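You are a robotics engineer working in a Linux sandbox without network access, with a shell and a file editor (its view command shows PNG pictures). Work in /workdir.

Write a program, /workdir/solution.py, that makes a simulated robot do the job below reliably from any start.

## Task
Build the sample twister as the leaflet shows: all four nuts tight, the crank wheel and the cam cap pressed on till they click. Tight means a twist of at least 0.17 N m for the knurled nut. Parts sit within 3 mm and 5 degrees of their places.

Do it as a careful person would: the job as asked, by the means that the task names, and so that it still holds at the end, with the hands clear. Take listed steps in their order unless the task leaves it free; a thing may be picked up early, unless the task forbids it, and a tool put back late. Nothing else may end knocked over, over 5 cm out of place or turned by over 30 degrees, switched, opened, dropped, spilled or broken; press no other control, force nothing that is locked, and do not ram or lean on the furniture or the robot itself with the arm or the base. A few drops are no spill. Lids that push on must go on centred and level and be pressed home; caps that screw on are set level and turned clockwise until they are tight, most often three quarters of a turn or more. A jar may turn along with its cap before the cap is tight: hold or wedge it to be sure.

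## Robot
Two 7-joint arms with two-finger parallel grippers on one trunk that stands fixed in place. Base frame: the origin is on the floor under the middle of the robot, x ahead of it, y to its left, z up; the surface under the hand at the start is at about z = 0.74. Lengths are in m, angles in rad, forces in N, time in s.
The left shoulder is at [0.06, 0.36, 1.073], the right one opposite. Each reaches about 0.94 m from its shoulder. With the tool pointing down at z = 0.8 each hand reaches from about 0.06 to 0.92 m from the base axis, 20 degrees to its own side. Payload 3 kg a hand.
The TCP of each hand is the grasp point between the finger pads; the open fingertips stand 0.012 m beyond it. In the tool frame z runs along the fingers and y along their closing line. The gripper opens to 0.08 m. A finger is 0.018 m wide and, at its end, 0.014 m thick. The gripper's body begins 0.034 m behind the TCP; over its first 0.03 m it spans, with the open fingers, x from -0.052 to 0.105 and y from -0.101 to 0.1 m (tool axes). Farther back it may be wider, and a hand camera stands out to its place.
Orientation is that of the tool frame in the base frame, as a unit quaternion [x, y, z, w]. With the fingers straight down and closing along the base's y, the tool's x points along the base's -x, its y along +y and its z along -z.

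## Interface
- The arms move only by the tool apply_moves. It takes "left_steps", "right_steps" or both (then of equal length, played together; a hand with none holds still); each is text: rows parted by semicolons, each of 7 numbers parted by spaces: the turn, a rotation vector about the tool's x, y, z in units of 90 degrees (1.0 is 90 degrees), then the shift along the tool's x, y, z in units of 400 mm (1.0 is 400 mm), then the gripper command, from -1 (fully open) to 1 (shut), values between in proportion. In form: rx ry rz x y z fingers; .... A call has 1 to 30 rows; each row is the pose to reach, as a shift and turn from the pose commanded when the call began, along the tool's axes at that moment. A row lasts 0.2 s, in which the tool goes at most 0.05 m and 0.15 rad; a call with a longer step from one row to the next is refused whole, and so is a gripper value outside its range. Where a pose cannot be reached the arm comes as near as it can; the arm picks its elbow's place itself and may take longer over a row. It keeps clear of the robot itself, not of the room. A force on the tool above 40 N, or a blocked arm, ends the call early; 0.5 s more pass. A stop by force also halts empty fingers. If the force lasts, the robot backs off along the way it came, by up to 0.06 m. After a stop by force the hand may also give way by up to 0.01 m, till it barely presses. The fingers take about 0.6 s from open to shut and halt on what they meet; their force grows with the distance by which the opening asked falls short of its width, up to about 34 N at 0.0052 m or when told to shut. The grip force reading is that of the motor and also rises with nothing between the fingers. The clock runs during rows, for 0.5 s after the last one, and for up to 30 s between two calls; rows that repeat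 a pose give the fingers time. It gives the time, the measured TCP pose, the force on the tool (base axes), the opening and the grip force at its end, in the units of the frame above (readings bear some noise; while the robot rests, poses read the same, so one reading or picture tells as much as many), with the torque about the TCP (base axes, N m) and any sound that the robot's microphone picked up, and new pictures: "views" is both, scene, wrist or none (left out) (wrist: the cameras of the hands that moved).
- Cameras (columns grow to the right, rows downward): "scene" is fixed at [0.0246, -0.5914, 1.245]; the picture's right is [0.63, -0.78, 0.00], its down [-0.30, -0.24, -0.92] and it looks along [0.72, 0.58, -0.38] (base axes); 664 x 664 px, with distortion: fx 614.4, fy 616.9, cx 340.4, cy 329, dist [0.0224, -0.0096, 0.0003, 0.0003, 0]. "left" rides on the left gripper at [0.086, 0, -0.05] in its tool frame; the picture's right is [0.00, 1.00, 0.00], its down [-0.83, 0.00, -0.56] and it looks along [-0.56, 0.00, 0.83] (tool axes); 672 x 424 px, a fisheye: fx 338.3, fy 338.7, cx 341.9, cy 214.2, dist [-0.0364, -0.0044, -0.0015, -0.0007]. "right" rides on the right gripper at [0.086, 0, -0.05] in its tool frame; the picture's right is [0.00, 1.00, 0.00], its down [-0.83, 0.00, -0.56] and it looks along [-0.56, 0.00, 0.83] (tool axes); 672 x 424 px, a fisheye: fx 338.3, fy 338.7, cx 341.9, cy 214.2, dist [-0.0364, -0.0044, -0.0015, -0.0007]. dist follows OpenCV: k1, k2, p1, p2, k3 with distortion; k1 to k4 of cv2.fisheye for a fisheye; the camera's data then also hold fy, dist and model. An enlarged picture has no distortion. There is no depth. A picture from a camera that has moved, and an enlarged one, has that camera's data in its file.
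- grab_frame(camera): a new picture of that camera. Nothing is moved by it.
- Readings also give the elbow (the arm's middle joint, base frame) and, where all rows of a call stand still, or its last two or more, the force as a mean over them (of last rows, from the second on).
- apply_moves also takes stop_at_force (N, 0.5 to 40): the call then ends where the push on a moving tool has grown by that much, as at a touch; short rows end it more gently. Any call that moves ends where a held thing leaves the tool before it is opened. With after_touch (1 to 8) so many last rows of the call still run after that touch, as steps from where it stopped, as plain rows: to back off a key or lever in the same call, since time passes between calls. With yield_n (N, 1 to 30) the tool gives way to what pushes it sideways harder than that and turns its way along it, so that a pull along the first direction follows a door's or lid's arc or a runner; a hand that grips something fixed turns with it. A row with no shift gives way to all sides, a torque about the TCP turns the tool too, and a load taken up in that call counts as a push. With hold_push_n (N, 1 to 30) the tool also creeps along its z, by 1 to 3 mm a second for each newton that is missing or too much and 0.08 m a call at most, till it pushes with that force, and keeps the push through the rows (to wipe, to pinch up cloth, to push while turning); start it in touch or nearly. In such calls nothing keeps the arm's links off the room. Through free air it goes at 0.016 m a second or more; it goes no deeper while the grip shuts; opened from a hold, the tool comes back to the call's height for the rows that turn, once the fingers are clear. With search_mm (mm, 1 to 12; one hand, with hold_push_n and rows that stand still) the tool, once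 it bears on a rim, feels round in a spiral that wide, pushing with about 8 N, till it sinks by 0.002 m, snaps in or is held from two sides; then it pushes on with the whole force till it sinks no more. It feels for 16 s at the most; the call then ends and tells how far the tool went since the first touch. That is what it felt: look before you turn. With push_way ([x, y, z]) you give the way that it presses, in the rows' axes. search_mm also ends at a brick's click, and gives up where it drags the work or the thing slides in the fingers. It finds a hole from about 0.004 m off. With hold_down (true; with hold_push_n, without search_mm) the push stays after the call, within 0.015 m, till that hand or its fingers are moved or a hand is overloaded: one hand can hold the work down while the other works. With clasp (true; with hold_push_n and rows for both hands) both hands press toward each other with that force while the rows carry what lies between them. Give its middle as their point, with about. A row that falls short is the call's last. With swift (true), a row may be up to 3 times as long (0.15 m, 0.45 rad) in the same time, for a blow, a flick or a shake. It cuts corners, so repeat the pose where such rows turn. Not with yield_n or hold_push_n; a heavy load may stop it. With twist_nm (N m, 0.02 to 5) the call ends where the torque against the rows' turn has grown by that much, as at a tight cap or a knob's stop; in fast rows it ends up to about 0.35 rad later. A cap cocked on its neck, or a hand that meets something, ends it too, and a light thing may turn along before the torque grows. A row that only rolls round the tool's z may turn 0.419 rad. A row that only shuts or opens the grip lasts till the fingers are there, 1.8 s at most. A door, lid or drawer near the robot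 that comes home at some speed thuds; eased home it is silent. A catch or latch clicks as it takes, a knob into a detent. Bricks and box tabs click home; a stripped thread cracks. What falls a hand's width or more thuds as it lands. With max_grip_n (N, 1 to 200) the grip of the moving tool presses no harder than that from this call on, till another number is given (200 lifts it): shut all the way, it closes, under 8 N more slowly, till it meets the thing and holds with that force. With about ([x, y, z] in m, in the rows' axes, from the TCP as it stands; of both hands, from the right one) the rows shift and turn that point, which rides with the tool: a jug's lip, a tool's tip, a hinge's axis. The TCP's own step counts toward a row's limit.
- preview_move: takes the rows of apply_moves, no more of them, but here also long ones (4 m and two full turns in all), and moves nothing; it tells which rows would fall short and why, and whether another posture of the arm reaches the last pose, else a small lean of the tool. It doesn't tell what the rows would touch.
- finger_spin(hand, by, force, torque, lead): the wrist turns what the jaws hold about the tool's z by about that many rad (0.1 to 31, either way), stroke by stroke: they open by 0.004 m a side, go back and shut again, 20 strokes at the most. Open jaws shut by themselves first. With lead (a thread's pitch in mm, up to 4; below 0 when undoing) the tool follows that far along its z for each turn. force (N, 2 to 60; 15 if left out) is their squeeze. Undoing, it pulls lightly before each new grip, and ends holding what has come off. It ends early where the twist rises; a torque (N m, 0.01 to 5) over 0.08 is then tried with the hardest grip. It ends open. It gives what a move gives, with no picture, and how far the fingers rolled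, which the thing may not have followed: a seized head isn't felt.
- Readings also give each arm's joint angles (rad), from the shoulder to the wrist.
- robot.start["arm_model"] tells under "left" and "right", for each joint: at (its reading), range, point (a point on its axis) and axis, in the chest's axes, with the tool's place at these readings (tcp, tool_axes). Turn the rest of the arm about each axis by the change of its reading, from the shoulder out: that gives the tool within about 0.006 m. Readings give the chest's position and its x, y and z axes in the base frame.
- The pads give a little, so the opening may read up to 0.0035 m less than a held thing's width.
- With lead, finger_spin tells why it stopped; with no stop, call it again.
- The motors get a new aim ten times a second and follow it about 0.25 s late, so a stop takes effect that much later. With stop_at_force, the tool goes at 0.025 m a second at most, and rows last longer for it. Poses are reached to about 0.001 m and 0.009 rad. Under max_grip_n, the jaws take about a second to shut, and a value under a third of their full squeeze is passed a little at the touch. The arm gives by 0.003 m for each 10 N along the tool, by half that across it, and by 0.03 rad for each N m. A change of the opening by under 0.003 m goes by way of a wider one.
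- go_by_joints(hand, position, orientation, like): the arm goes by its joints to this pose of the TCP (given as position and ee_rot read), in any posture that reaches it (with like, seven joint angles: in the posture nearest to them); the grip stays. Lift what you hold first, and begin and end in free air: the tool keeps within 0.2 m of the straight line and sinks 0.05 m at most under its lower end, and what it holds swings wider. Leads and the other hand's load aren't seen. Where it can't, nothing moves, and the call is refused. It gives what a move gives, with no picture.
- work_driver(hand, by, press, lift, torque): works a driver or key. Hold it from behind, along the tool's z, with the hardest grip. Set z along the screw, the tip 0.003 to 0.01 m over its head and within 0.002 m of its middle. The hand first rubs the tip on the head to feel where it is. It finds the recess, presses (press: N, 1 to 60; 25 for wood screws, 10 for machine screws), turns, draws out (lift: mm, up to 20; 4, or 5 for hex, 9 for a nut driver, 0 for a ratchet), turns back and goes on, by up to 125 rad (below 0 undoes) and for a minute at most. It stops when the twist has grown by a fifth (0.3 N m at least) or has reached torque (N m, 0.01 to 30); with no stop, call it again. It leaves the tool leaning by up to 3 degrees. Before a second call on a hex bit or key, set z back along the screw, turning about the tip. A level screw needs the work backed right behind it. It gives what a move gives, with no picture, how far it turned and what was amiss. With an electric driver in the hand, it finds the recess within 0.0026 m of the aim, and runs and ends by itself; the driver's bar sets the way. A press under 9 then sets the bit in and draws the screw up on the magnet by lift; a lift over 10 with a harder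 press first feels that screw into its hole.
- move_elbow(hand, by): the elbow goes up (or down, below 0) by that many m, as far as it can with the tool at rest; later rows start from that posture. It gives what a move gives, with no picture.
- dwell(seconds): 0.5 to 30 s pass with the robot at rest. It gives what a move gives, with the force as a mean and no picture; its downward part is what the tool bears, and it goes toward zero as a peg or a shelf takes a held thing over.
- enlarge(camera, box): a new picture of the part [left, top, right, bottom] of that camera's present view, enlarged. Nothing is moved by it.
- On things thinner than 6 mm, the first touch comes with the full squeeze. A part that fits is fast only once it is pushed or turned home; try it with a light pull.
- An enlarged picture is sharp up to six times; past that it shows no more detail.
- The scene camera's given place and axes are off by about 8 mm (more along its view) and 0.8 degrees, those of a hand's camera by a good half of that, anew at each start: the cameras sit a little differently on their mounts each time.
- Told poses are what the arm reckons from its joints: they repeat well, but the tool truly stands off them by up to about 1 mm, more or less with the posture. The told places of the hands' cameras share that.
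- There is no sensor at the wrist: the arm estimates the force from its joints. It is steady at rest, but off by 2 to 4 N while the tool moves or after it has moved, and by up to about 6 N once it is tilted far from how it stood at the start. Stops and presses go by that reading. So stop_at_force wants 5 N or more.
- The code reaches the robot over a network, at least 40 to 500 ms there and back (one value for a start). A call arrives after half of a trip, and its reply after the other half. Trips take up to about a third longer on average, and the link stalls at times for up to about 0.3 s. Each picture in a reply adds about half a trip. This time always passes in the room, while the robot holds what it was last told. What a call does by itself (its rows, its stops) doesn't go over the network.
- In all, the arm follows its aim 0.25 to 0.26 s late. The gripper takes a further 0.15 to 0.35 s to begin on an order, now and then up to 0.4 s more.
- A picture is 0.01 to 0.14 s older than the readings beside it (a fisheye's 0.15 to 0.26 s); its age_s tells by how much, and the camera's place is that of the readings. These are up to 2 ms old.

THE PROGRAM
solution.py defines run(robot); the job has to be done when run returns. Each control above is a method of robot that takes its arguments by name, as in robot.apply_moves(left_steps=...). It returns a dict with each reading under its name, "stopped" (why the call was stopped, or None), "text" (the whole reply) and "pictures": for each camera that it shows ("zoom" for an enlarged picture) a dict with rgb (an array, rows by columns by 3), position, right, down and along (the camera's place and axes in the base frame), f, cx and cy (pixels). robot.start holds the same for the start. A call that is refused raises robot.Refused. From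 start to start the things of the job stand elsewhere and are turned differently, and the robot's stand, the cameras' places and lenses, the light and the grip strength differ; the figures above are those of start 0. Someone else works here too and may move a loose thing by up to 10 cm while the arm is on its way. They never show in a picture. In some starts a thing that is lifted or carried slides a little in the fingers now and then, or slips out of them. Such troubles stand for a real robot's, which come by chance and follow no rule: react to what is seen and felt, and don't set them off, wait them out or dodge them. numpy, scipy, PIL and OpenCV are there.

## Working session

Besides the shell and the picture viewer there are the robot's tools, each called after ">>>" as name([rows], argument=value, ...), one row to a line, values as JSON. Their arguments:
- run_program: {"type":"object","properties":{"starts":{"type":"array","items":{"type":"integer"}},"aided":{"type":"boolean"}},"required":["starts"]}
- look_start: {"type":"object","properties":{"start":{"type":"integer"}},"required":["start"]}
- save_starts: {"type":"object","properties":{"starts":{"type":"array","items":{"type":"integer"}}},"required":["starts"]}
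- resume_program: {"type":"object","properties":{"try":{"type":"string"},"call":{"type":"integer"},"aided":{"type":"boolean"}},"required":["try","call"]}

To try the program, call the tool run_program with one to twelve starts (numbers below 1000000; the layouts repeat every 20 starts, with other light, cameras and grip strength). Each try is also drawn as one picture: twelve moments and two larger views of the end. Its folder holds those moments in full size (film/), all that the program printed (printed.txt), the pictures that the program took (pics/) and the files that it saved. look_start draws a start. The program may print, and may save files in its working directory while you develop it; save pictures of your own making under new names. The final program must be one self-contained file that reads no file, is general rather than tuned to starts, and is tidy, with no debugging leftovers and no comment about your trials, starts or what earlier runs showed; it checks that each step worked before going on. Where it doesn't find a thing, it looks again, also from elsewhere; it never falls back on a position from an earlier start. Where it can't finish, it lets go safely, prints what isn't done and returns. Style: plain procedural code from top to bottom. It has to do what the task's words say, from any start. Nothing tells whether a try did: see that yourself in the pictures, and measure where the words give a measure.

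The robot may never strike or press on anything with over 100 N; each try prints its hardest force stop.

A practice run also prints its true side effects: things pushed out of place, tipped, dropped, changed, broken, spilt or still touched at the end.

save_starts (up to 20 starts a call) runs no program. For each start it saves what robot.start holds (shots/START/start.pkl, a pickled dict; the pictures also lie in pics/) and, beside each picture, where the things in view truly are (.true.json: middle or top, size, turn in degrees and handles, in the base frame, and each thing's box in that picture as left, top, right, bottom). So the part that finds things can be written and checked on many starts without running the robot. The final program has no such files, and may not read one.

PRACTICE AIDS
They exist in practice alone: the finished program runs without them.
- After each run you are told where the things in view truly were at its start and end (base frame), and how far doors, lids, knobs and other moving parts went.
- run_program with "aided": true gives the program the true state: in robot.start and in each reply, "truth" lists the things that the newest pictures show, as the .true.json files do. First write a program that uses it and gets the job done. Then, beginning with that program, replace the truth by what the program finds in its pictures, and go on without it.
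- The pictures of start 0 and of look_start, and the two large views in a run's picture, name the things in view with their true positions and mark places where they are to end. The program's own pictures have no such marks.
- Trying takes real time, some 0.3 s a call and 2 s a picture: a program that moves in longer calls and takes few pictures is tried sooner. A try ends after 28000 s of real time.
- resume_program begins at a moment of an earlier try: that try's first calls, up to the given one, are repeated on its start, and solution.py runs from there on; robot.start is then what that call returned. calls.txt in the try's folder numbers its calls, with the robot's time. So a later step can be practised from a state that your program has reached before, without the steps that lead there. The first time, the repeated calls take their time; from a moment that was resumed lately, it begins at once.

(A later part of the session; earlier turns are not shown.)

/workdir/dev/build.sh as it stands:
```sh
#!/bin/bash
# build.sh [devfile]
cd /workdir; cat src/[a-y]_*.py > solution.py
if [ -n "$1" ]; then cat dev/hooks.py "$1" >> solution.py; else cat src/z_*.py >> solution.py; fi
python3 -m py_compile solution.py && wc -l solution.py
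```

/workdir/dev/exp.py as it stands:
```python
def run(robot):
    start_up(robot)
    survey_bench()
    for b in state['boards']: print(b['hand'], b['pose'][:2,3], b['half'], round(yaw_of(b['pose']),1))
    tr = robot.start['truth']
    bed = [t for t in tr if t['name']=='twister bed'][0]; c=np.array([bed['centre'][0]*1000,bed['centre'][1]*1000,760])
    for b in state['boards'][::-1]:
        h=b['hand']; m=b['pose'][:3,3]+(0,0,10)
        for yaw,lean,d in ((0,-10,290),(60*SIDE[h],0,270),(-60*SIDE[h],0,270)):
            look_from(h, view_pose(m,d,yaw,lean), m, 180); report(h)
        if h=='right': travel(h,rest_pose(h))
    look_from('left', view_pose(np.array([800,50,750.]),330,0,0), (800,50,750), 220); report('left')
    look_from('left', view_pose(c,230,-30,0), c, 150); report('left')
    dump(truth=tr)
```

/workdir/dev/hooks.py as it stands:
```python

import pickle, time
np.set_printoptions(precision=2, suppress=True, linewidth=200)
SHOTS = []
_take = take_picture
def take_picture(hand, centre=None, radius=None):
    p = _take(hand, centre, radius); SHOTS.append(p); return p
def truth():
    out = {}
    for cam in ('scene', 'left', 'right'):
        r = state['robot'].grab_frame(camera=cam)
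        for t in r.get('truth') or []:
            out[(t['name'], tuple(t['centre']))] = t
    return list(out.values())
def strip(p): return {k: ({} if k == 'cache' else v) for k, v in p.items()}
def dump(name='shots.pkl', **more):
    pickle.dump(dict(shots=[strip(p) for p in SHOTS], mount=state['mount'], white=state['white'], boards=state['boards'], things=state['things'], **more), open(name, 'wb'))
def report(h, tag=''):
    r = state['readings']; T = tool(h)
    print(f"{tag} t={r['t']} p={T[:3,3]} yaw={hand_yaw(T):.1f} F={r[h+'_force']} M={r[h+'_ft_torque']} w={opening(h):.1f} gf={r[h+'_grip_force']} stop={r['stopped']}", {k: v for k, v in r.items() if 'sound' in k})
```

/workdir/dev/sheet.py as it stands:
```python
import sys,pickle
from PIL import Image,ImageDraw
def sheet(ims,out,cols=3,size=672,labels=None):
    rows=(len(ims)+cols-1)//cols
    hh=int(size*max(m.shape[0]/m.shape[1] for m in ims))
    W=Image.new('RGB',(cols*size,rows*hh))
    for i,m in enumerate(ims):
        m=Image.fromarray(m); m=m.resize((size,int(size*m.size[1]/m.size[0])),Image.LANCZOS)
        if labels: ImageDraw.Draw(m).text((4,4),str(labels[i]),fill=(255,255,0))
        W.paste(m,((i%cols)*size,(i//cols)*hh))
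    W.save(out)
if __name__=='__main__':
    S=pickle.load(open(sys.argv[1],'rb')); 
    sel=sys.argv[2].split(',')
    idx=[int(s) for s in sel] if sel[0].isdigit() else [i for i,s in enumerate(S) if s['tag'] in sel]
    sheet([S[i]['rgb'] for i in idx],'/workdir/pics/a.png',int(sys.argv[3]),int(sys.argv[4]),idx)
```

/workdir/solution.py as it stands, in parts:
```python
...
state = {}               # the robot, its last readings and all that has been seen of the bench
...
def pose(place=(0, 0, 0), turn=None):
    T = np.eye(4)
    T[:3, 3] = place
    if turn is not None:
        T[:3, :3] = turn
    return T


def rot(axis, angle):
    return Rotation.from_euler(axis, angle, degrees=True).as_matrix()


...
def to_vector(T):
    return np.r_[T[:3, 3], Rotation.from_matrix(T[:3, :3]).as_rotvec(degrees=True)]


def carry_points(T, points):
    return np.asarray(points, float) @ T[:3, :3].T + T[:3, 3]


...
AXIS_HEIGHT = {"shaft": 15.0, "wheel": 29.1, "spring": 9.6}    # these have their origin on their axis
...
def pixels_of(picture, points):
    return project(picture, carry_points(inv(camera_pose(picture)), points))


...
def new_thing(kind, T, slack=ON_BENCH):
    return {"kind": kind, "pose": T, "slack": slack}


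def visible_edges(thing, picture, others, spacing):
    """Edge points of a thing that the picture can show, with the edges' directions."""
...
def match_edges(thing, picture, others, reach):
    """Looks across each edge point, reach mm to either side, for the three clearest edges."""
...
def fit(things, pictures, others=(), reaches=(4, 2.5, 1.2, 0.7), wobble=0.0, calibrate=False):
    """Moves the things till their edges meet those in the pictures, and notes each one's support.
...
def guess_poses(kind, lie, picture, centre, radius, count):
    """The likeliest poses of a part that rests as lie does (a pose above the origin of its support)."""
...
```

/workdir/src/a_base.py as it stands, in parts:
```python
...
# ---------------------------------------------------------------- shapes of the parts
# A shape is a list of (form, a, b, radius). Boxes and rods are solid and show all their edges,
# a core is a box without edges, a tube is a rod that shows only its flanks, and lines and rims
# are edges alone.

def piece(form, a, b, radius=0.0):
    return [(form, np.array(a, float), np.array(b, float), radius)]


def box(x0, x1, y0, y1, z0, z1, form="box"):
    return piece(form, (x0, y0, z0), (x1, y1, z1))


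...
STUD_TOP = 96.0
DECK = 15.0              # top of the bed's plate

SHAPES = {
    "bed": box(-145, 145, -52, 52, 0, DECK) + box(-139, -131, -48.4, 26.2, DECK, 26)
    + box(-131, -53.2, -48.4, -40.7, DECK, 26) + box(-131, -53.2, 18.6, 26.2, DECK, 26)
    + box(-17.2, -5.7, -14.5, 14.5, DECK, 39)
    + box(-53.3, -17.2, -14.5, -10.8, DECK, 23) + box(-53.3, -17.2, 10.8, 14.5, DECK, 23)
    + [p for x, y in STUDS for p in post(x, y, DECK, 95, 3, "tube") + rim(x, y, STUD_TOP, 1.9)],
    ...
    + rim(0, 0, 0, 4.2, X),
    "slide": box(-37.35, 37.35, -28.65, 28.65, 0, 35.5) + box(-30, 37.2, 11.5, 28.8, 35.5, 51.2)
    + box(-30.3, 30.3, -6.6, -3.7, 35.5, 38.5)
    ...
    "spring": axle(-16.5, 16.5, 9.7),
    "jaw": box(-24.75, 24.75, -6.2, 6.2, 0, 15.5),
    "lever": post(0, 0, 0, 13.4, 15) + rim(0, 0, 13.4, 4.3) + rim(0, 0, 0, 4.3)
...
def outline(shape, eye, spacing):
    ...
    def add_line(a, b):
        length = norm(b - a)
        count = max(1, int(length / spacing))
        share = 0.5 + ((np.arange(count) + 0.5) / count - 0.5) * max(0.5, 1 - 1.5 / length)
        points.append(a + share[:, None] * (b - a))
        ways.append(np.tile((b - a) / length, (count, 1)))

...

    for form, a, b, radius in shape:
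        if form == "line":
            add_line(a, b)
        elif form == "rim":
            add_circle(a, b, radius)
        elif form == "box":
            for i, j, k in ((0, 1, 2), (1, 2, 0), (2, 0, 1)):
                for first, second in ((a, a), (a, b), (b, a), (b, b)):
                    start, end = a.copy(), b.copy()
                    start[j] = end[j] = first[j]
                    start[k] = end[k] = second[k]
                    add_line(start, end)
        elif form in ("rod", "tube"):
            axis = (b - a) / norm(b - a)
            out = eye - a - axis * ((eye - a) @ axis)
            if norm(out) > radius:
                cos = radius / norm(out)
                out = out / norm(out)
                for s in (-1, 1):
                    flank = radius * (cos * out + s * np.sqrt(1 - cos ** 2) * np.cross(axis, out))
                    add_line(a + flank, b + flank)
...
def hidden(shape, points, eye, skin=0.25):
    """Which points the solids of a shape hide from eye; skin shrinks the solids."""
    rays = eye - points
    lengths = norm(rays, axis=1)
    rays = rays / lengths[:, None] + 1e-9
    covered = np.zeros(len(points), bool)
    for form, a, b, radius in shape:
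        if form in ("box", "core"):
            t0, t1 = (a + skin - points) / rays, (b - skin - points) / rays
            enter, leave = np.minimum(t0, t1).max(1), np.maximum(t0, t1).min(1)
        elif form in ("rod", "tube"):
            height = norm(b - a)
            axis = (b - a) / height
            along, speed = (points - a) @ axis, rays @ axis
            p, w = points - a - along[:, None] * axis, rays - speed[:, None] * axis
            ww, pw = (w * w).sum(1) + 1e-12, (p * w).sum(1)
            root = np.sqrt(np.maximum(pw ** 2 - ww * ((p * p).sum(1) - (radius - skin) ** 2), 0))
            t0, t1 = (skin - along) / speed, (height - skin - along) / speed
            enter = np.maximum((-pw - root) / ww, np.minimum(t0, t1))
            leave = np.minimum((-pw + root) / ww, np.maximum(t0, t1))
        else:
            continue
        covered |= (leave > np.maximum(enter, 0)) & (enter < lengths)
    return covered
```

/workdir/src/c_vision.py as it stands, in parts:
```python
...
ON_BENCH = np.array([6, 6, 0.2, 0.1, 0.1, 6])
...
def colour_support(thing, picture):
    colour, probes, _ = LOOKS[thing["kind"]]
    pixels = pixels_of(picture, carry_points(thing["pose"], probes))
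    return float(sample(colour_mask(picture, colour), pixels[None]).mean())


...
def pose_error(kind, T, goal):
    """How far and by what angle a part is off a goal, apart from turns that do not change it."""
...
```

```bash
cd /workdir
cat > dev/off.py <<'E'
import glob,pickle,sys,time
exec(compile(''.join(open(f).read() for f in sorted(glob.glob('/workdir/src/[a-y]_*.py'))),'lib','exec'))
sys.path.insert(0,'/workdir/dev')
from sheet import sheet
np.set_printoptions(precision=2, suppress=True, linewidth=200)
NAME={'twister bed':'bed','bearing block':'block','bearing cover':'cover','twister shaft':'shaft','tailstock slide':'slide','tailstock spring':'spring','brass jaw':'jaw','cam lever':'lever','knurled nut':'nut','red crank wheel':'wheel','black cam cap':'cap'}
def load(path):
    d=pickle.load(open(path,'rb')); state.clear(); state.update(mount=d['mount'],white=d['white'],boards=d['boards'],things=d['things'])
    return d
def true_thing(t):
    k=NAME[t['name']]; c=np.array(t['centre'])*1000; yaw=t['yaw']+{'shaft':-90,'spring':90,'wheel':90}.get(k,0)
    z=740 if k=='bed' else 749+AXIS_HEIGHT.get(k,0)
    off={'shaft':(7,0,0),'wheel':(-21.75,0,0),'lever':(0,25.7,0)}.get(k,(0,0,0))
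    return new_thing(k,pose((c[0],c[1],z),rot('z',yaw))@pose(off))
def draw(p,things,others=()):
    im=p['rgb'].copy()
    for t in things:
        P,_=visible_edges(t,p,list(things)+list(others),1.5)
        if len(P)<5: continue
        m=match_edges(t,p,list(things)+list(others),1.2)
        hit=((abs(m['found'])<max(0.55,1.2/m['scale']))&(m['strength']>0)).any(1)
        for u,g in zip(pixels_of(p,carry_points(t['pose'],P)),hit): cv2.circle(im,tuple(int(v*16) for v in u),20,(0,255,0) if g else (255,0,0),-1,cv2.LINE_AA,4)
    return im
def show(ims,cols=3,size=600,labels=None): sheet(ims,'/workdir/pics/a.png',cols,size,labels)
E
cat > dev/t.py <<'E'
exec(open('/workdir/dev/off.py').read())
for k in [0,1,2,3,5,6,8,11,15,18]:
    d=load(f'runs/007_start{k}/shots.pkl'); S=d['shots']; tr=[true_thing(t) for t in d['truth']]
    bed=[t for t in tr if t['kind']=='bed'][0]
    t0=time.time(); G=guess_poses('bed',np.eye(4),S[8],(800,50),150,3); t1=time.time()
    out=[]
    for T in G:
        state['mount']['left']=np.eye(4); th=new_thing('bed',T); fit([th],[S[8]],reaches=(6,4,2.5,1.2),calibrate=True)
        out.append((round(th['support'],2),to_vector(inv(bed['pose'])@th['pose'])[[0,1,5]].round(1).tolist()))
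    print(k,round(t1-t0,1),round(time.time()-t1,1),out)
    for h,V in (('right',S[2:5]),('left',S[5:8])):
        state['mount'][h]=np.eye(4); ths=[dict(t) for t in tr if t['kind']!='bed' and (t['pose'][1,3]>0)==(h=='left')]
        t0=time.time(); fit(ths,V,reaches=(10,8,6,4,2.5,1.2,0.7),calibrate=True,wobble=0.3)
        e=np.array([t['pose'][:2,3]-u['pose'][:2,3] for t,u in zip(ths,[t for t in tr if t['kind']!='bed' and (t['pose'][1,3]>0)==(h=='left')])])
        print('  ',h,round(time.time()-t0,1),to_vector(state['mount'][h]),np.median(e,0),' '.join(f"{t['kind']}:{t['support']:.2f}" for t in ths))
    d['mount']=state['mount']; d['shots']=[dict(p,cache={}) for p in S]; pickle.dump(d,open(f'runs/007_start{k}/cal.pkl','wb'))
E
python3 dev/t.py
```

```text
0 2.5 0.1 [(0.44, [-1.5, 0.0, 0.2]), (0.25, [-12.2, 1.1, 0.1]), (0.24, [-5.3, -15.8, 5.8])]
   right 0.9 [  3.88   4.66 -10.33  -0.17  -0.67   0.1 ] [ 0.21 -0.23] block:0.86 cover:0.70 block:0.83 cover:0.75 shaft:0.49 nut:0.80 nut:0.81 nut:0.83 nut:0.82 wheel:0.77
   left 0.4 [ -1.76   2.02 -12.11  -0.31   0.06  -0.25] [-1.32  0.06] slide:0.70 spring:0.35 jaw:0.75 lever:0.73 cap:0.79
1 2.6 0.1 [(0.69, [1.9, -5.1, -0.4]), (0.44, [-5.2, -5.1, -0.5]), (0.33, [-0.4, -14.4, 2.0])]
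   right 1.0 [ -0.78   4.65 -13.08   0.51  -0.52   0.47] [ 0.02 -1.17] block:0.84 cover:0.71 block:0.81 cover:0.79 shaft:0.50 nut:0.81 nut:0.85 nut:0.83 nut:0.81 wheel:0.79
   left 0.4 [-1.48  2.68 -0.9  -0.22  0.54  0.25] [ 0.24 -1.37] slide:0.70 spring:0.38 jaw:0.72 lever:0.73 cap:0.82
2 2.7 0.1 [(0.69, [2.8, -4.1, -0.1]), (0.32, [-9.8, -1.5, -0.5]), (0.34, [-0.8, -12.7, 4.7])]
   right 0.9 [ 1.32  4.52  7.13 -0.3  -0.56  0.58] [ 0.37 -1.49] block:0.83 cover:0.62 block:0.77 cover:0.71 shaft:0.44 nut:0.78 nut:0.80 nut:0.76 nut:0.77 wheel:0.69
   left 0.4 [ 3.06  3.17 -4.41 -0.28  0.15 -0.03] [-0.3   0.53] slide:0.76 spring:0.41 jaw:0.76 lever:0.75 cap:0.83
3 2.6 0.1 [(0.58, [-2.0, 0.3, -0.3]), (0.26, [-2.8, -8.4, 3.8]), (0.07, [-17.0, 2.4, 0.0])]
   right 1.0 [2.81 1.27 5.23 0.35 0.46 0.47] [ 0.54 -1.14] block:0.85 cover:0.72 block:0.80 cover:0.82 shaft:0.48 nut:0.86 nut:0.83 nut:0.85 nut:0.80 wheel:0.77
   left 0.4 [-0.57 -1.9  -2.56 -0.64  0.01 -0.1 ] [0.59 0.62] slide:0.73 spring:0.32 jaw:0.67 lever:0.73 cap:0.73
5 3.1 0.1 [(0.67, [2.1, 2.3, -0.7]), (0.48, [3.2, -4.6, -0.9]), (0.39, [2.8, 14.0, -1.3])]
   right 0.9 [ 4.73  0.17 -0.19  0.08 -0.35  1.14] [ 0.52 -0.33] block:0.81 cover:0.63 block:0.81 cover:0.67 shaft:0.45 nut:0.79 nut:0.76 nut:0.80 nut:0.71 wheel:0.73
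   left 0.4 [ 0.88 -1.07  6.67  0.16  0.26  0.28] [-0.45  0.2 ] slide:0.80 spring:0.34 jaw:0.72 lever:0.79 cap:0.84
6 2.7 0.1 [(0.66, [-5.8, -1.1, -0.0]), (0.32, [-18.3, 0.6, -0.4]), (0.35, [-2.4, -15.3, 5.2])]
   right 0.9 [ 1.67 -3.32  5.36  0.38 -0.75  0.76] [ 0.65 -1.39] block:0.83 cover:0.64 block:0.85 cover:0.75 shaft:0.48 nut:0.79 nut:0.84 nut:0.84 nut:0.76 wheel:0.75
   left 0.4 [-4.15 -0.36 -3.94 -0.17 -0.27  0.04] [-0.39 -0.68] slide:0.78 spring:0.46 jaw:0.67 lever:0.76 cap:0.82
8 2.6 0.1 [(0.47, [-3.3, 1.3, -2.1]), (0.44, [-0.7, 17.7, 0.0]), (0.27, [1.2, -14.1, 4.1])]
   right 0.9 [ 3.66 -0.62  0.68  0.46 -0.43  0.6 ] [ 0.37 -1.46] block:0.86 cover:0.63 block:0.81 cover:0.66 shaft:0.47 nut:0.80 nut:0.79 nut:0.81 nut:0.74 wheel:0.74
   left 0.4 [ -0.9   -2.3  -11.33  -0.28  -0.19  -0.47] [-0.8  -1.74] slide:0.69 spring:0.43 jaw:0.75 lever:0.75 cap:0.83
11 3.1 0.1 [(0.39, [-7.1, -9.8, -4.3]), (0.35, [-0.8, -15.1, 0.1]), (0.11, [-16.4, -3.9, 0.0])]
   right 1.0 [ 1.59  0.51 -6.09  0.23 -1.09  0.67] [ 0.57 -0.49] block:0.84 cover:0.68 block:0.87 cover:0.77 shaft:0.49 nut:0.83 nut:0.81 nut:0.84 nut:0.82 wheel:0.78
   left 0.4 [-3.51  1.9  15.58  0.03 -0.16 -0.03] [-0.63 -0.52] slide:0.75 spring:0.38 jaw:0.63 lever:0.75 cap:0.81
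15 2.6 0.1 [(0.66, [3.3, -0.1, 0.1]), (0.33, [-8.5, 1.9, -0.3]), (0.54, [5.6, 2.6, -1.0])]
   right 0.9 [ 2.05  0.64 -3.48  0.39 -0.23  0.88] [ 0.22 -0.16] block:0.88 cover:0.73 block:0.83 cover:0.80 shaft:0.46 nut:0.85 nut:0.83 nut:0.88 nut:0.83 wheel:0.77
   left 0.4 [ 2.93 -0.66 -6.09 -0.38 -0.06 -0.19] [ 0.84 -0.75] slide:0.78 spring:0.39 jaw:0.70 lever:0.77 cap:0.85
18 2.3 0.1 [(0.43, [-3.5, -5.4, 0.5]), (0.28, [-1.2, -26.3, 4.0]), (0.22, [-13.8, -5.0, 0.2])]
   right 0.9 [ 2.35  0.08  0.3  -0.06 -0.64  0.65] [ 0.27 -1.18] block:0.84 cover:0.67 block:0.81 cover:0.77 shaft:0.47 nut:0.82 nut:0.83 nut:0.87 nut:0.82 wheel:0.78
   left 0.4 [-4.12  5.44 -1.98 -0.41 -0.25 -0.14] [ 0.48 -0.33] slide:0.69 spring:0.42 jaw:0.69 lever:0.68 cap:0.06
```

```bash
cd /workdir && cat > dev/t.py <<'E'
exec(open('/workdir/dev/off.py').read())
ims=[]
for k,idx in [(11,8),(0,8),(8,9),(0,2),(5,3),(18,5)]:
    d=load(f'runs/007_start{k}/cal.pkl'); S=d['shots']; tr=[true_thing(t) for t in d['truth']]
    ths=[t for t in tr if (t['kind']=='bed')==(idx>7)]
    fit(ths,[S[idx]]); print([round(t['support'],2) for t in ths])
    ims.append(draw(S[idx],ths))
show(ims,3,672)
E
python3 dev/t.py
```

```text
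[0.6]
[0.64]
[0.63]
[0.88, 0.71, 0.86, 0.73, 0.4, 0.0, 0.0, 0.0, 0.0, 0.76, 0.72, 0.79, 0.78, 0.69, 0.0]
[0.86, 0.73, 0.81, 0.64, 0.46, 0.0, 0.0, 0.0, 0.0, 0.81, 0.75, 0.79, 0.64, 0.78, 0.0]
[0.0, 0.0, 0.0, 0.0, 0.0, 0.55, 0.43, 0.8, 0.73, 0.0, 0.0, 0.0, 0.0, 0.0, 0.78]
```

View /workdir/pics/a.png

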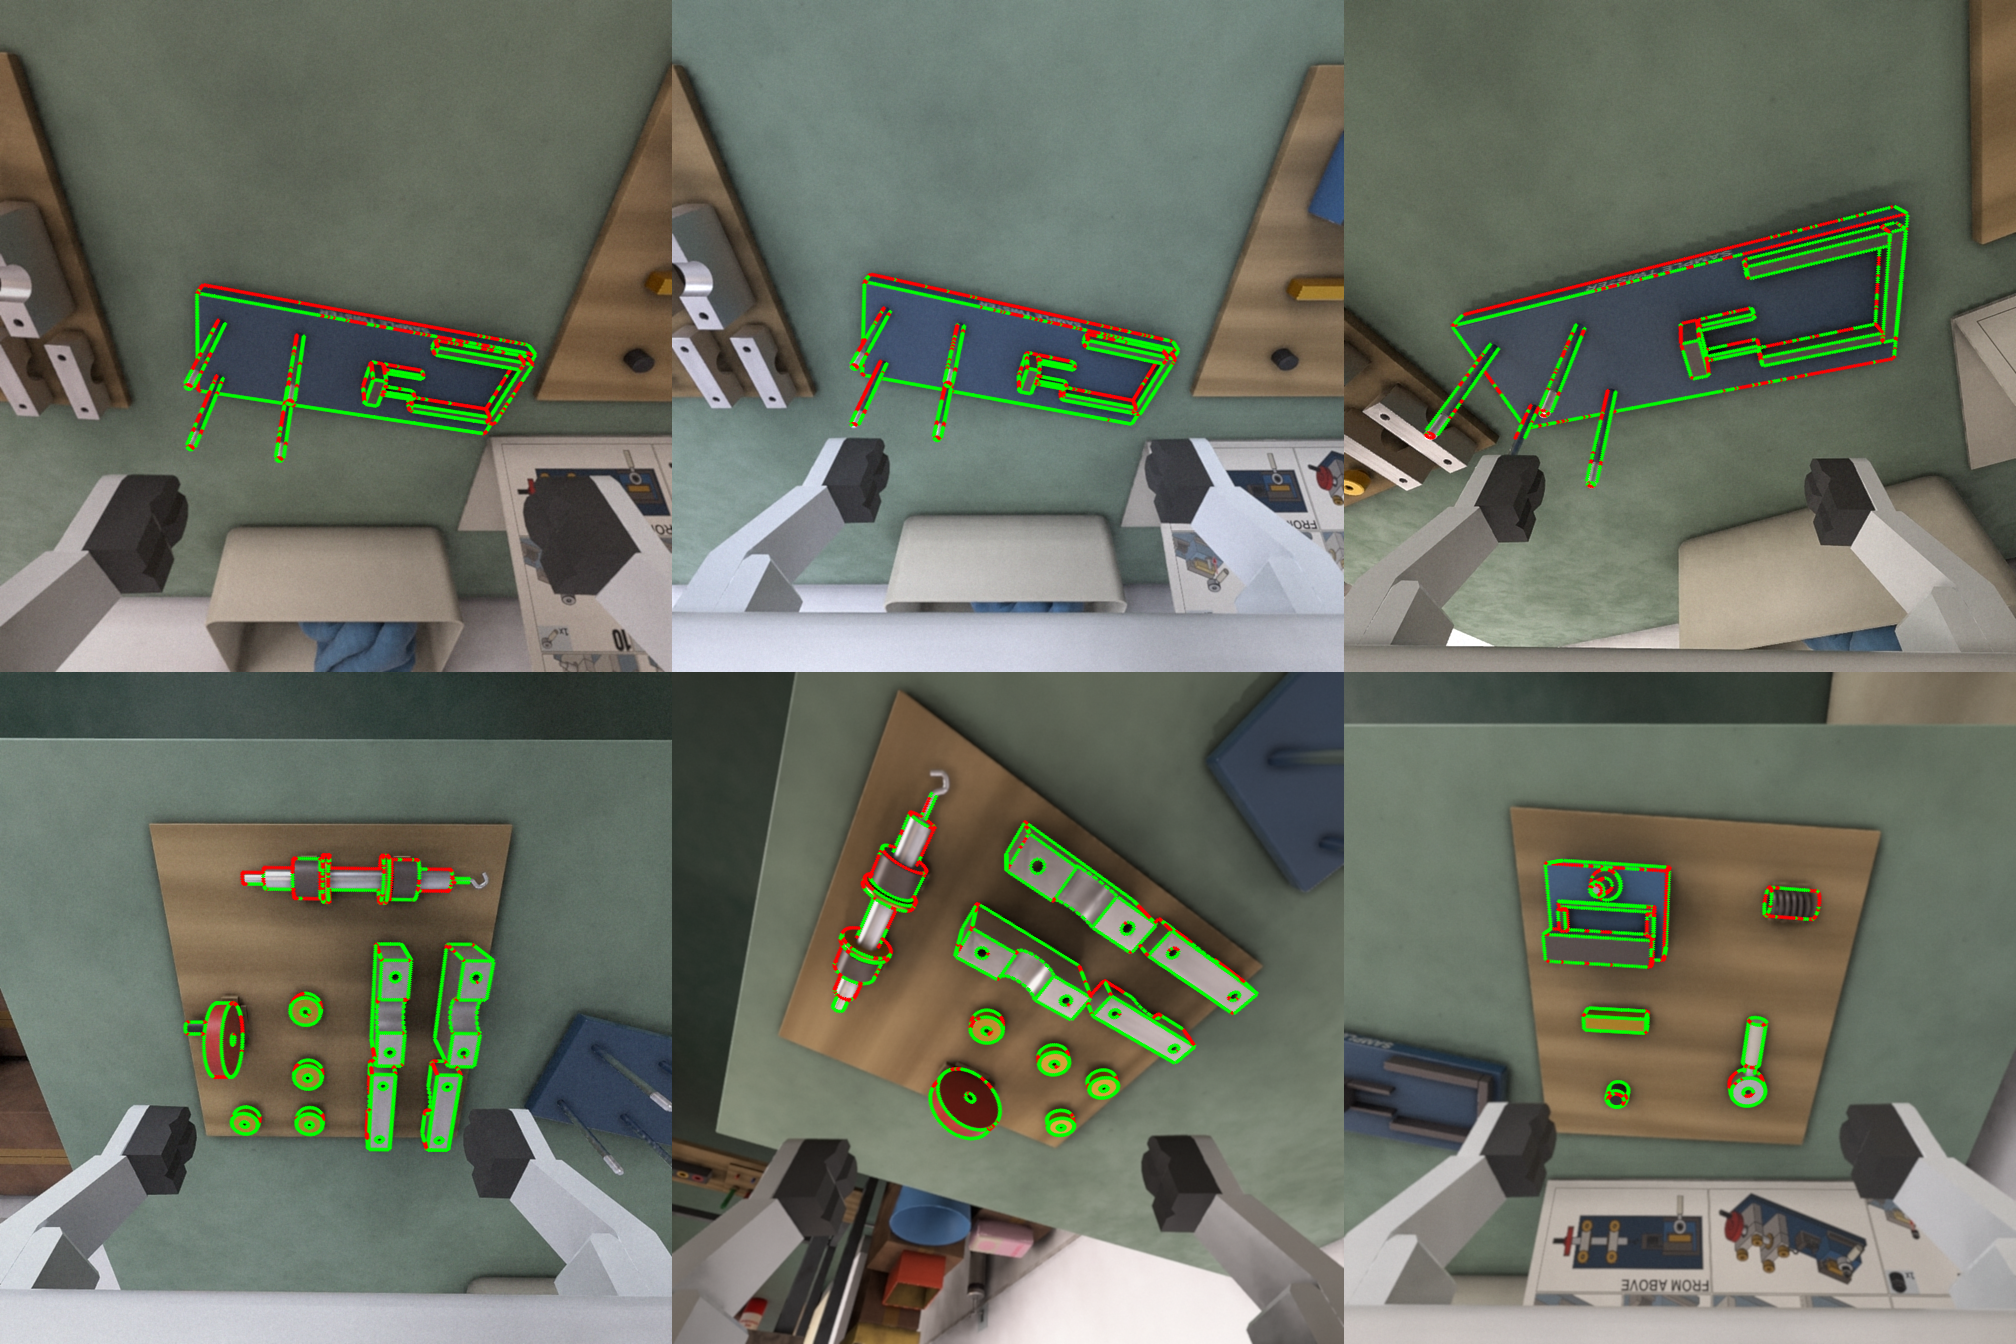

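```bash
cd /workdir && cat > dev/t.py <<'E'
exec(open('/workdir/dev/off.py').read())
S=pickle.load(open('runs/004_start0/shots.pkl','rb'))
def crop(i,x,y,w): return cv2.resize(np.clip(S[i]['rgb'][y:y+w,x:x+w]*1.0,0,255).astype(np.uint8),(600,600),interpolation=cv2.INTER_CUBIC)
b=lambda im: np.clip(im*1.6,0,255).astype(np.uint8)
show([b(S[36]['rgb']),b(S[75]['rgb']),b(S[78]['rgb']),crop(44,30,270,220),crop(44,300,270,260),S[49]['rgb']],3,600)
E
python3 dev/t.py
```

```text
(no output)
```

View /workdir/pics/a.png

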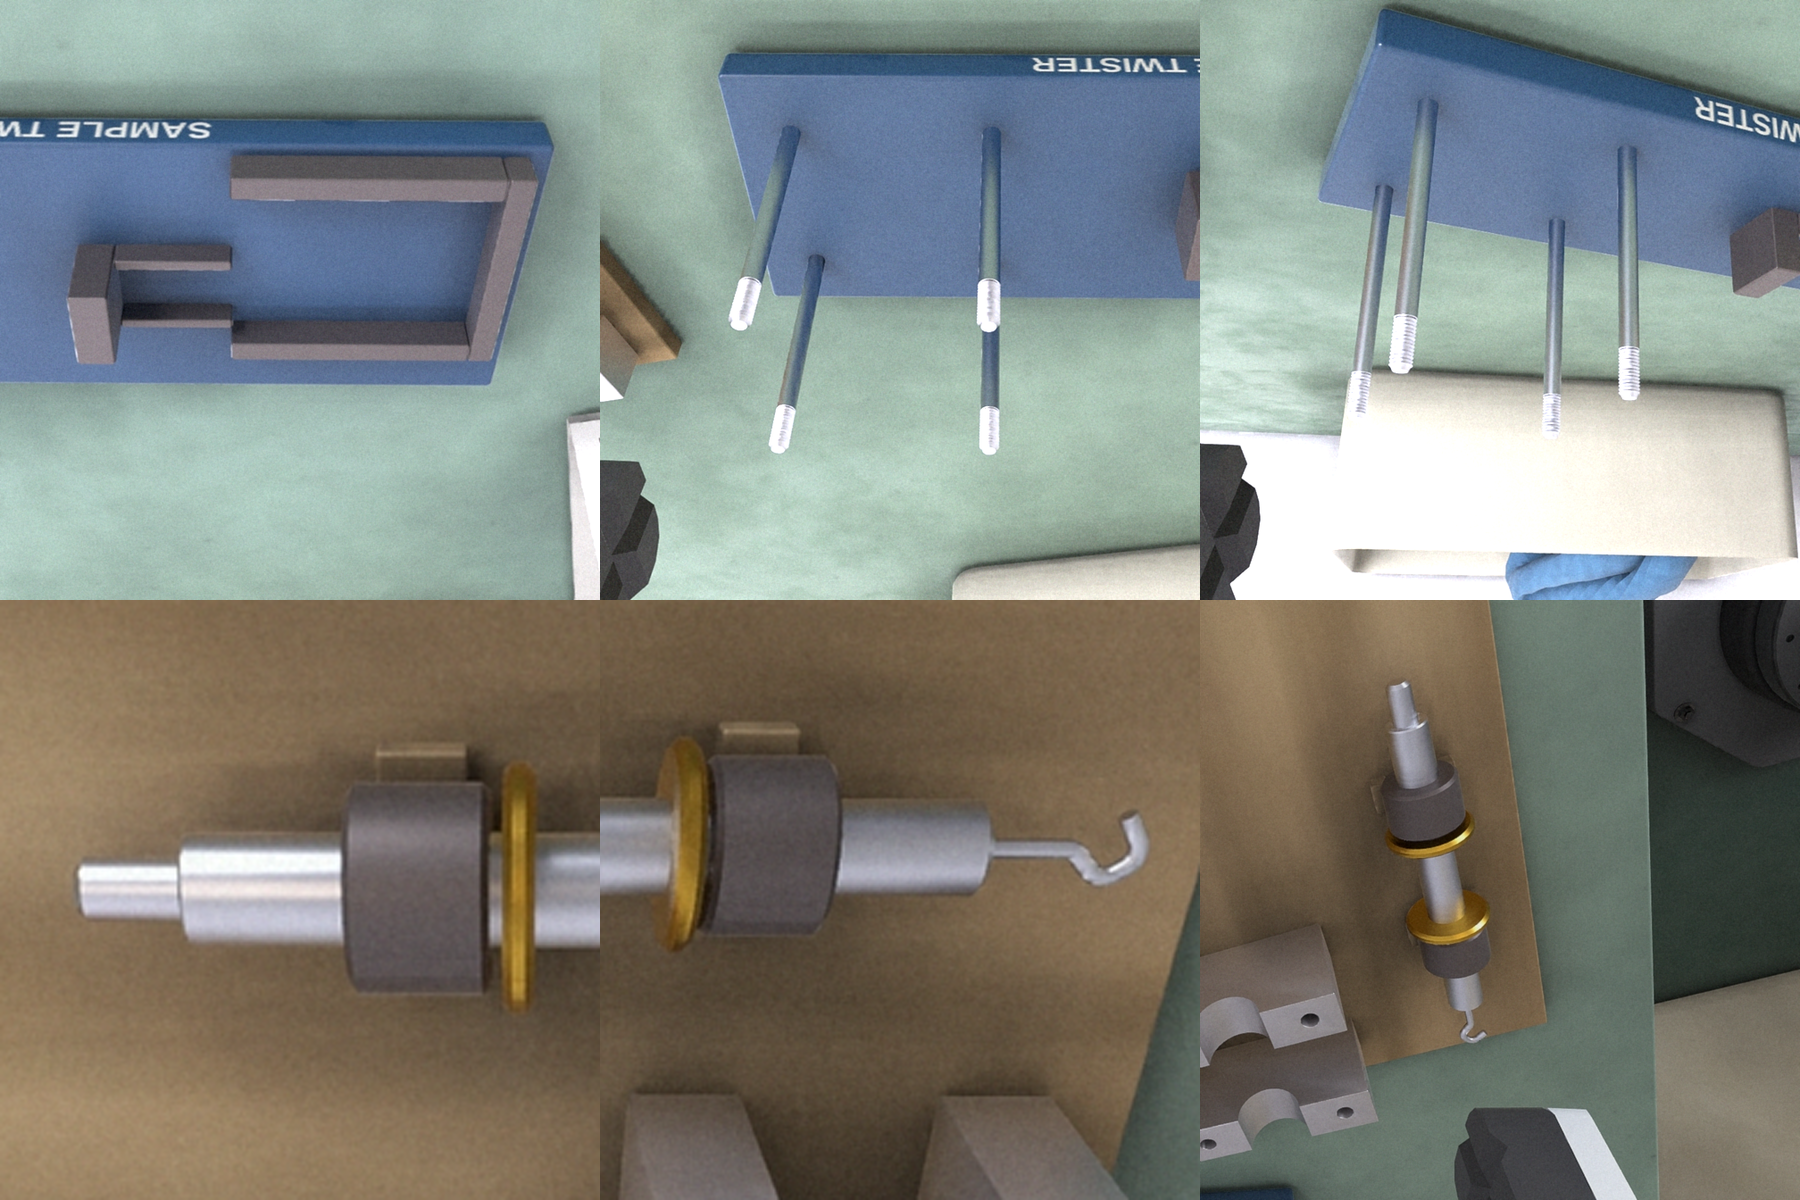

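```bash
cd /workdir && python3 - <<'E'
import re
s=open('src/a_base.py').read()
s=s.replace('''def box(x0, x1, y0, y1, z0, z1, form="box"):
    return piece(form, (x0, y0, z0), (x1, y1, z1))''','''def box(x0, x1, y0, y1, z0, z1, form="box", rounding=0.5):
    return piece(form, (x0, y0, z0), (x1, y1, z1), rounding)''')
s=s.replace('''                for first, second in ((a, a), (a, b), (b, a), (b, b)):
                    start, end = a.copy(), b.copy()
                    start[j] = end[j] = first[j]
                    start[k] = end[k] = second[k]
                    add_line(start, end)
''','''                for signs in ((-1, -1), (-1, 1), (1, -1), (1, 1)):
                    inner = ((a + b) / 2)[[j, k]] + signs * ((b - a)[[j, k]] / 2 - radius)
                    facing = signs * (eye[[j, k]] - inner)
                    if facing.max() > 0:
                        out = abs(facing[::-1]) if facing.min() < 0 else np.ones(2)
                        start, end = a.copy(), b.copy()
                        start[[j, k]] = end[[j, k]] = inner + radius * (signs * out) / norm(out)
                        add_line(start, end)
''')
s=s.replace('''            t0, t1 = (a + skin - points) / rays, (b - skin - points) / rays
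''','''            shrink = skin + 0.3 * radius
            t0, t1 = (a + shrink - points) / rays, (b - shrink - points) / rays
''')
s=s.replace('''# A shape is a list of (form, a, b, radius). Boxes and rods are solid and show all their edges,
# a core is a box without edges, a tube is a rod that shows only its flanks, and lines and rims
# are edges alone.''','''# A shape is a list of (form, a, b, radius). Boxes, whose edges are rounded by the radius, and rods
# are solid and show all their edges. A core is a box without edges, a tube is a rod that shows
# only its flanks, and lines and rims are edges alone.''')
s=s.replace("DECK = 15.0 ","DECK = 16.0 ").replace('box(-145, 145, -52, 52, 0, DECK)','box(-145, 145, -52, 52, 0, DECK, rounding=1.5)')
s=s.replace('box(-24.75, 24.75, -6.2, 6.2, 0, 15.5)','box(-25, 25, -6.5, 6.5, 0, 16)')
s=s.replace('box(-37.35, 37.35, -28.65, 28.65, 0, 35.5)','box(-37.5, 37.5, -29, 29, 0, 36, rounding=1.0)')
open('src/a_base.py','w').write(s)
E
cat >> src/d_find.py <<'E'
# ---------------------------------------------------------------- finding and following the parts

PARTS = {"right": ["block", "block", "shaft", "cover", "cover", "nut", "nut", "nut", "nut", "wheel"],
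         "left": ["slide", "spring", "jaw", "lever", "cap"]}
ENOUGH = {"shaft": 0.3, "spring": 0.22}      # edge support that counts as seen, where it is not 0.45


def upright(kind):
    return pose((0, 0, AXIS_HEIGHT.get(kind, 0)))


def seen_well(thing):
    return thing["support"] > ENOUGH.get(thing["kind"], 0.45)


def detect(kind, lies, picture, centre, radius, others, slack=ON_BENCH):
    """Parts of a kind that the picture shows round centre, the best seen first."""
    found = []
    for lie in lies:
        for T in guess_poses(kind, lie, picture, centre, radius, 8):
            thing = new_thing(kind, T, slack)
            fit([thing], [picture], others)
            if seen_well(thing) and colour_support(thing, picture) > 0.6:
                found.append(thing)
    chosen = []
    for thing in sorted(found, key=lambda t: -t["support"]):
        if not any(overlap(thing, other) for other in chosen + list(others)):
            chosen.append(thing)
    return chosen


def inner_points(thing):
    """Points well inside of the solids of a thing, in the base frame."""
    solids = [(a, b) for form, a, b, _ in SHAPES[thing["kind"]] if form not in ("line", "rim")]
    return carry_points(thing["pose"], [a + share * (b - a) for a, b in solids for share in (0.25, 0.5, 0.75)])


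def inside(shape, points, margin=0.0):
    """Which points lie in the solids of a shape, grown by margin."""
    within = np.zeros(len(points), bool)
    for form, a, b, radius in shape:
        if form in ("box", "core"):
            within |= ((points > a - margin) & (points < b + margin)).all(1)
        elif form in ("rod", "tube"):
            height = norm(b - a)
            along = (points - a) @ (b - a) / height
            within |= (abs(along - height / 2) < height / 2 + margin) & (
                norm(points - a - along[:, None] * (b - a) / height, axis=1) < radius + margin)
    return within


def overlap(one, other):
    return any(inside(SHAPES[a["kind"]], carry_points(inv(a["pose"]), inner_points(b))).mean() > 0.2
               for a, b in ((one, other), (other, one)))


E
cat > dev/t.py <<'E'
exec(open('/workdir/dev/off.py').read())
CAL=len(sys.argv)>1
for k in [0,1,2,3,5,6,8,11,15,18]:
    d=load(f'runs/007_start{k}/cal.pkl'); S=d['shots']; tr=[true_thing(t) for t in d['truth']]
    for p in S: p['shift']*=0
    for h,p in (('right',S[2]),('left',S[5])):
        if not CAL: state['mount'][h]=np.eye(4)
        c=[b for b in state['boards'] if b['hand']==h][0]['pose'][:3,3]; t0=time.time(); out=[]
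        for kind in dict.fromkeys(PARTS[h]):
            F=detect(kind,[upright(kind)],p,c,160,[],ON_BENCH if CAL else np.array([6,6,8,.3,.3,6]))
            s=kind+':'
            for f in F:
                e=min(pose_error(kind,f['pose'],t['pose']) for t in tr if t['kind']==kind)
                s+=f"{f['support']*100:.0f}"+('' if e[0]<(3 if CAL else 22) and e[1]<8 else f'!({e[0]:.0f},{e[1]:.0f})')+','
            out.append(s)
        print(k,f'{time.time()-t0:.0f}s',*out)
E
python3 dev/t.py & python3 dev/t.py cal > /tmp/cal.txt; wait; cat /tmp/cal.txt
```

```text
0 4s block:88,85, shaft:39, cover:65,64,58!(109,0),56!(108,0), nut:84,82,77,73, wheel:68,
0 2s slide:61, spring:32!(121,1),31,25!(294,87),24!(161,0),24!(287,3), jaw:78, lever:74, cap:76,49!(183,0),
1 4s block:89,83, shaft:44!(16,178),31!(137,90), cover:65,64,62!(105,0),59!(105,0), nut:80,79,76,67, wheel:72,
1 1s slide:72, spring:44,36!(106,89),30!(113,13), jaw:84, lever:78, cap:74,51!(185,0),
2 3s block:85,84, shaft:41, cover:60,60, nut:79,75,74,62, wheel:70,
2 2s slide:69, spring:44!(125,0),36!(113,88),30,27!(264,84), jaw:84, lever:74, cap:76,49!(187,0),
3 3s block:91,90,46!(105,1), shaft:41, cover:68,68, nut:86,80,78,71,51, wheel:71,
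3 2s slide:68, spring:39!(332,88),36!(121,0),34,30!(104,80),26!(131,89),22!(160,0), jaw:68, lever:73, cap:75,
5 4s block:83,82, shaft:37, cover:60,60, nut:82,75,74,57, wheel:66,
5 2s slide:74, spring:45!(124,0),38!(5,10), jaw:78, lever:80, cap:74,
6 3s block:84,81, shaft:46, cover:66,61!(109,0),57, nut:83,80,76,61, wheel:68,
6 2s slide:71, spring:50!(312,5),42!(103,90),39, jaw:63, lever:78, cap:81,
8 4s block:87,84, shaft:36!(3,178), cover:66,60,58!(108,0), nut:79,77,74,59, wheel:66,
8 2s slide:59, spring:61!(243,1),53!(320,9),41,39!(121,0),35!(104,90), jaw:84, lever:77, cap:76,50!(180,0),
11 4s block:86,85, shaft:43, cover:65,63,58!(107,1), nut:84,83,75,72, wheel:63,
11 2s slide:70, spring:44!(104,1),43!(117,0),39!(107,89),36,26!(138,90), jaw:60, lever:80, cap:76,
15 4s block:89,86, shaft:36, cover:70,70,61!(107,0), nut:86,82,78,78, wheel:74,
15 2s slide:71, spring:53,37!(125,0), jaw:71, lever:79, cap:78,
18 4s block:88,84, shaft:47, cover:65,62, nut:82,81,77,77, wheel:72,
18 2s slide:55, spring:41,41!(279,3),35!(114,1),26!(9,60),22!(298,82), jaw:78, lever:72, cap:77,
0 4s block:88,86, shaft:42, cover:65,64, nut:80,79,77,73,46!(20,0), wheel:69,
0 2s slide:62, spring:39!(3,0),37!(123,1), jaw:63, lever:73, cap:76,
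1 4s block:89,83, shaft:45, cover:71,63, nut:76,76,75,72, wheel:76,
1 1s slide:69, spring:48!(120,1),32!(3,57), jaw:81, lever:80, cap:74,
2 3s block:85,84, shaft:39, cover:63,60, nut:75,75,74,74, wheel:66,
2 2s slide:71, spring:44!(122,1),37!(5,3),27!(269,85),24!(165,1), jaw:67, lever:74, cap:76,47!(181,0),
3 3s block:91,89, shaft:41!(2,177), cover:68,67, nut:85,80,76,66, wheel:75,
3 2s slide:71, spring:36!(107,89),25!(165,0),23, jaw:56, lever:74, cap:74,
5 4s block:84,82, shaft:34, cover:64,63, nut:82,73,73,69, wheel:66,
5 2s slide:75, spring:46!(122,0),45, jaw:61, lever:81, cap:75,
6 3s block:82,81, shaft:40!(1,179), cover:65,57, nut:84,78,76,60, wheel:69,
6 2s slide:72, spring:43,42!(122,0),25!(96,85), jaw:58, lever:78, cap:81,45!(210,0),
8 4s block:89,85, shaft:36!(0,178), cover:67,60, nut:77,77,73,72, wheel:69,
8 2s slide:60, spring:45!(4,74),38!(107,90), jaw:71, lever:76, cap:75,
11 4s block:86,85, shaft:42, cover:67,61, nut:82,82,75,71, wheel:72,
11 2s slide:72, spring:47!(108,1),44!(122,1),42!(5,2), jaw:54, lever:78, cap:78,
15 4s block:89,85, shaft:43!(1,177), cover:70,70, nut:86,81,76,64, wheel:77,
15 2s slide:73, spring:52,31!(123,0), jaw:58, lever:76, cap:77,51!(180,0),
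18 3s block:87,84, shaft:49, cover:64,62, nut:84,82,79,77, wheel:77,
18 2s slide:58, spring:45,33!(122,2), jaw:66, lever:73, cap:78,
```

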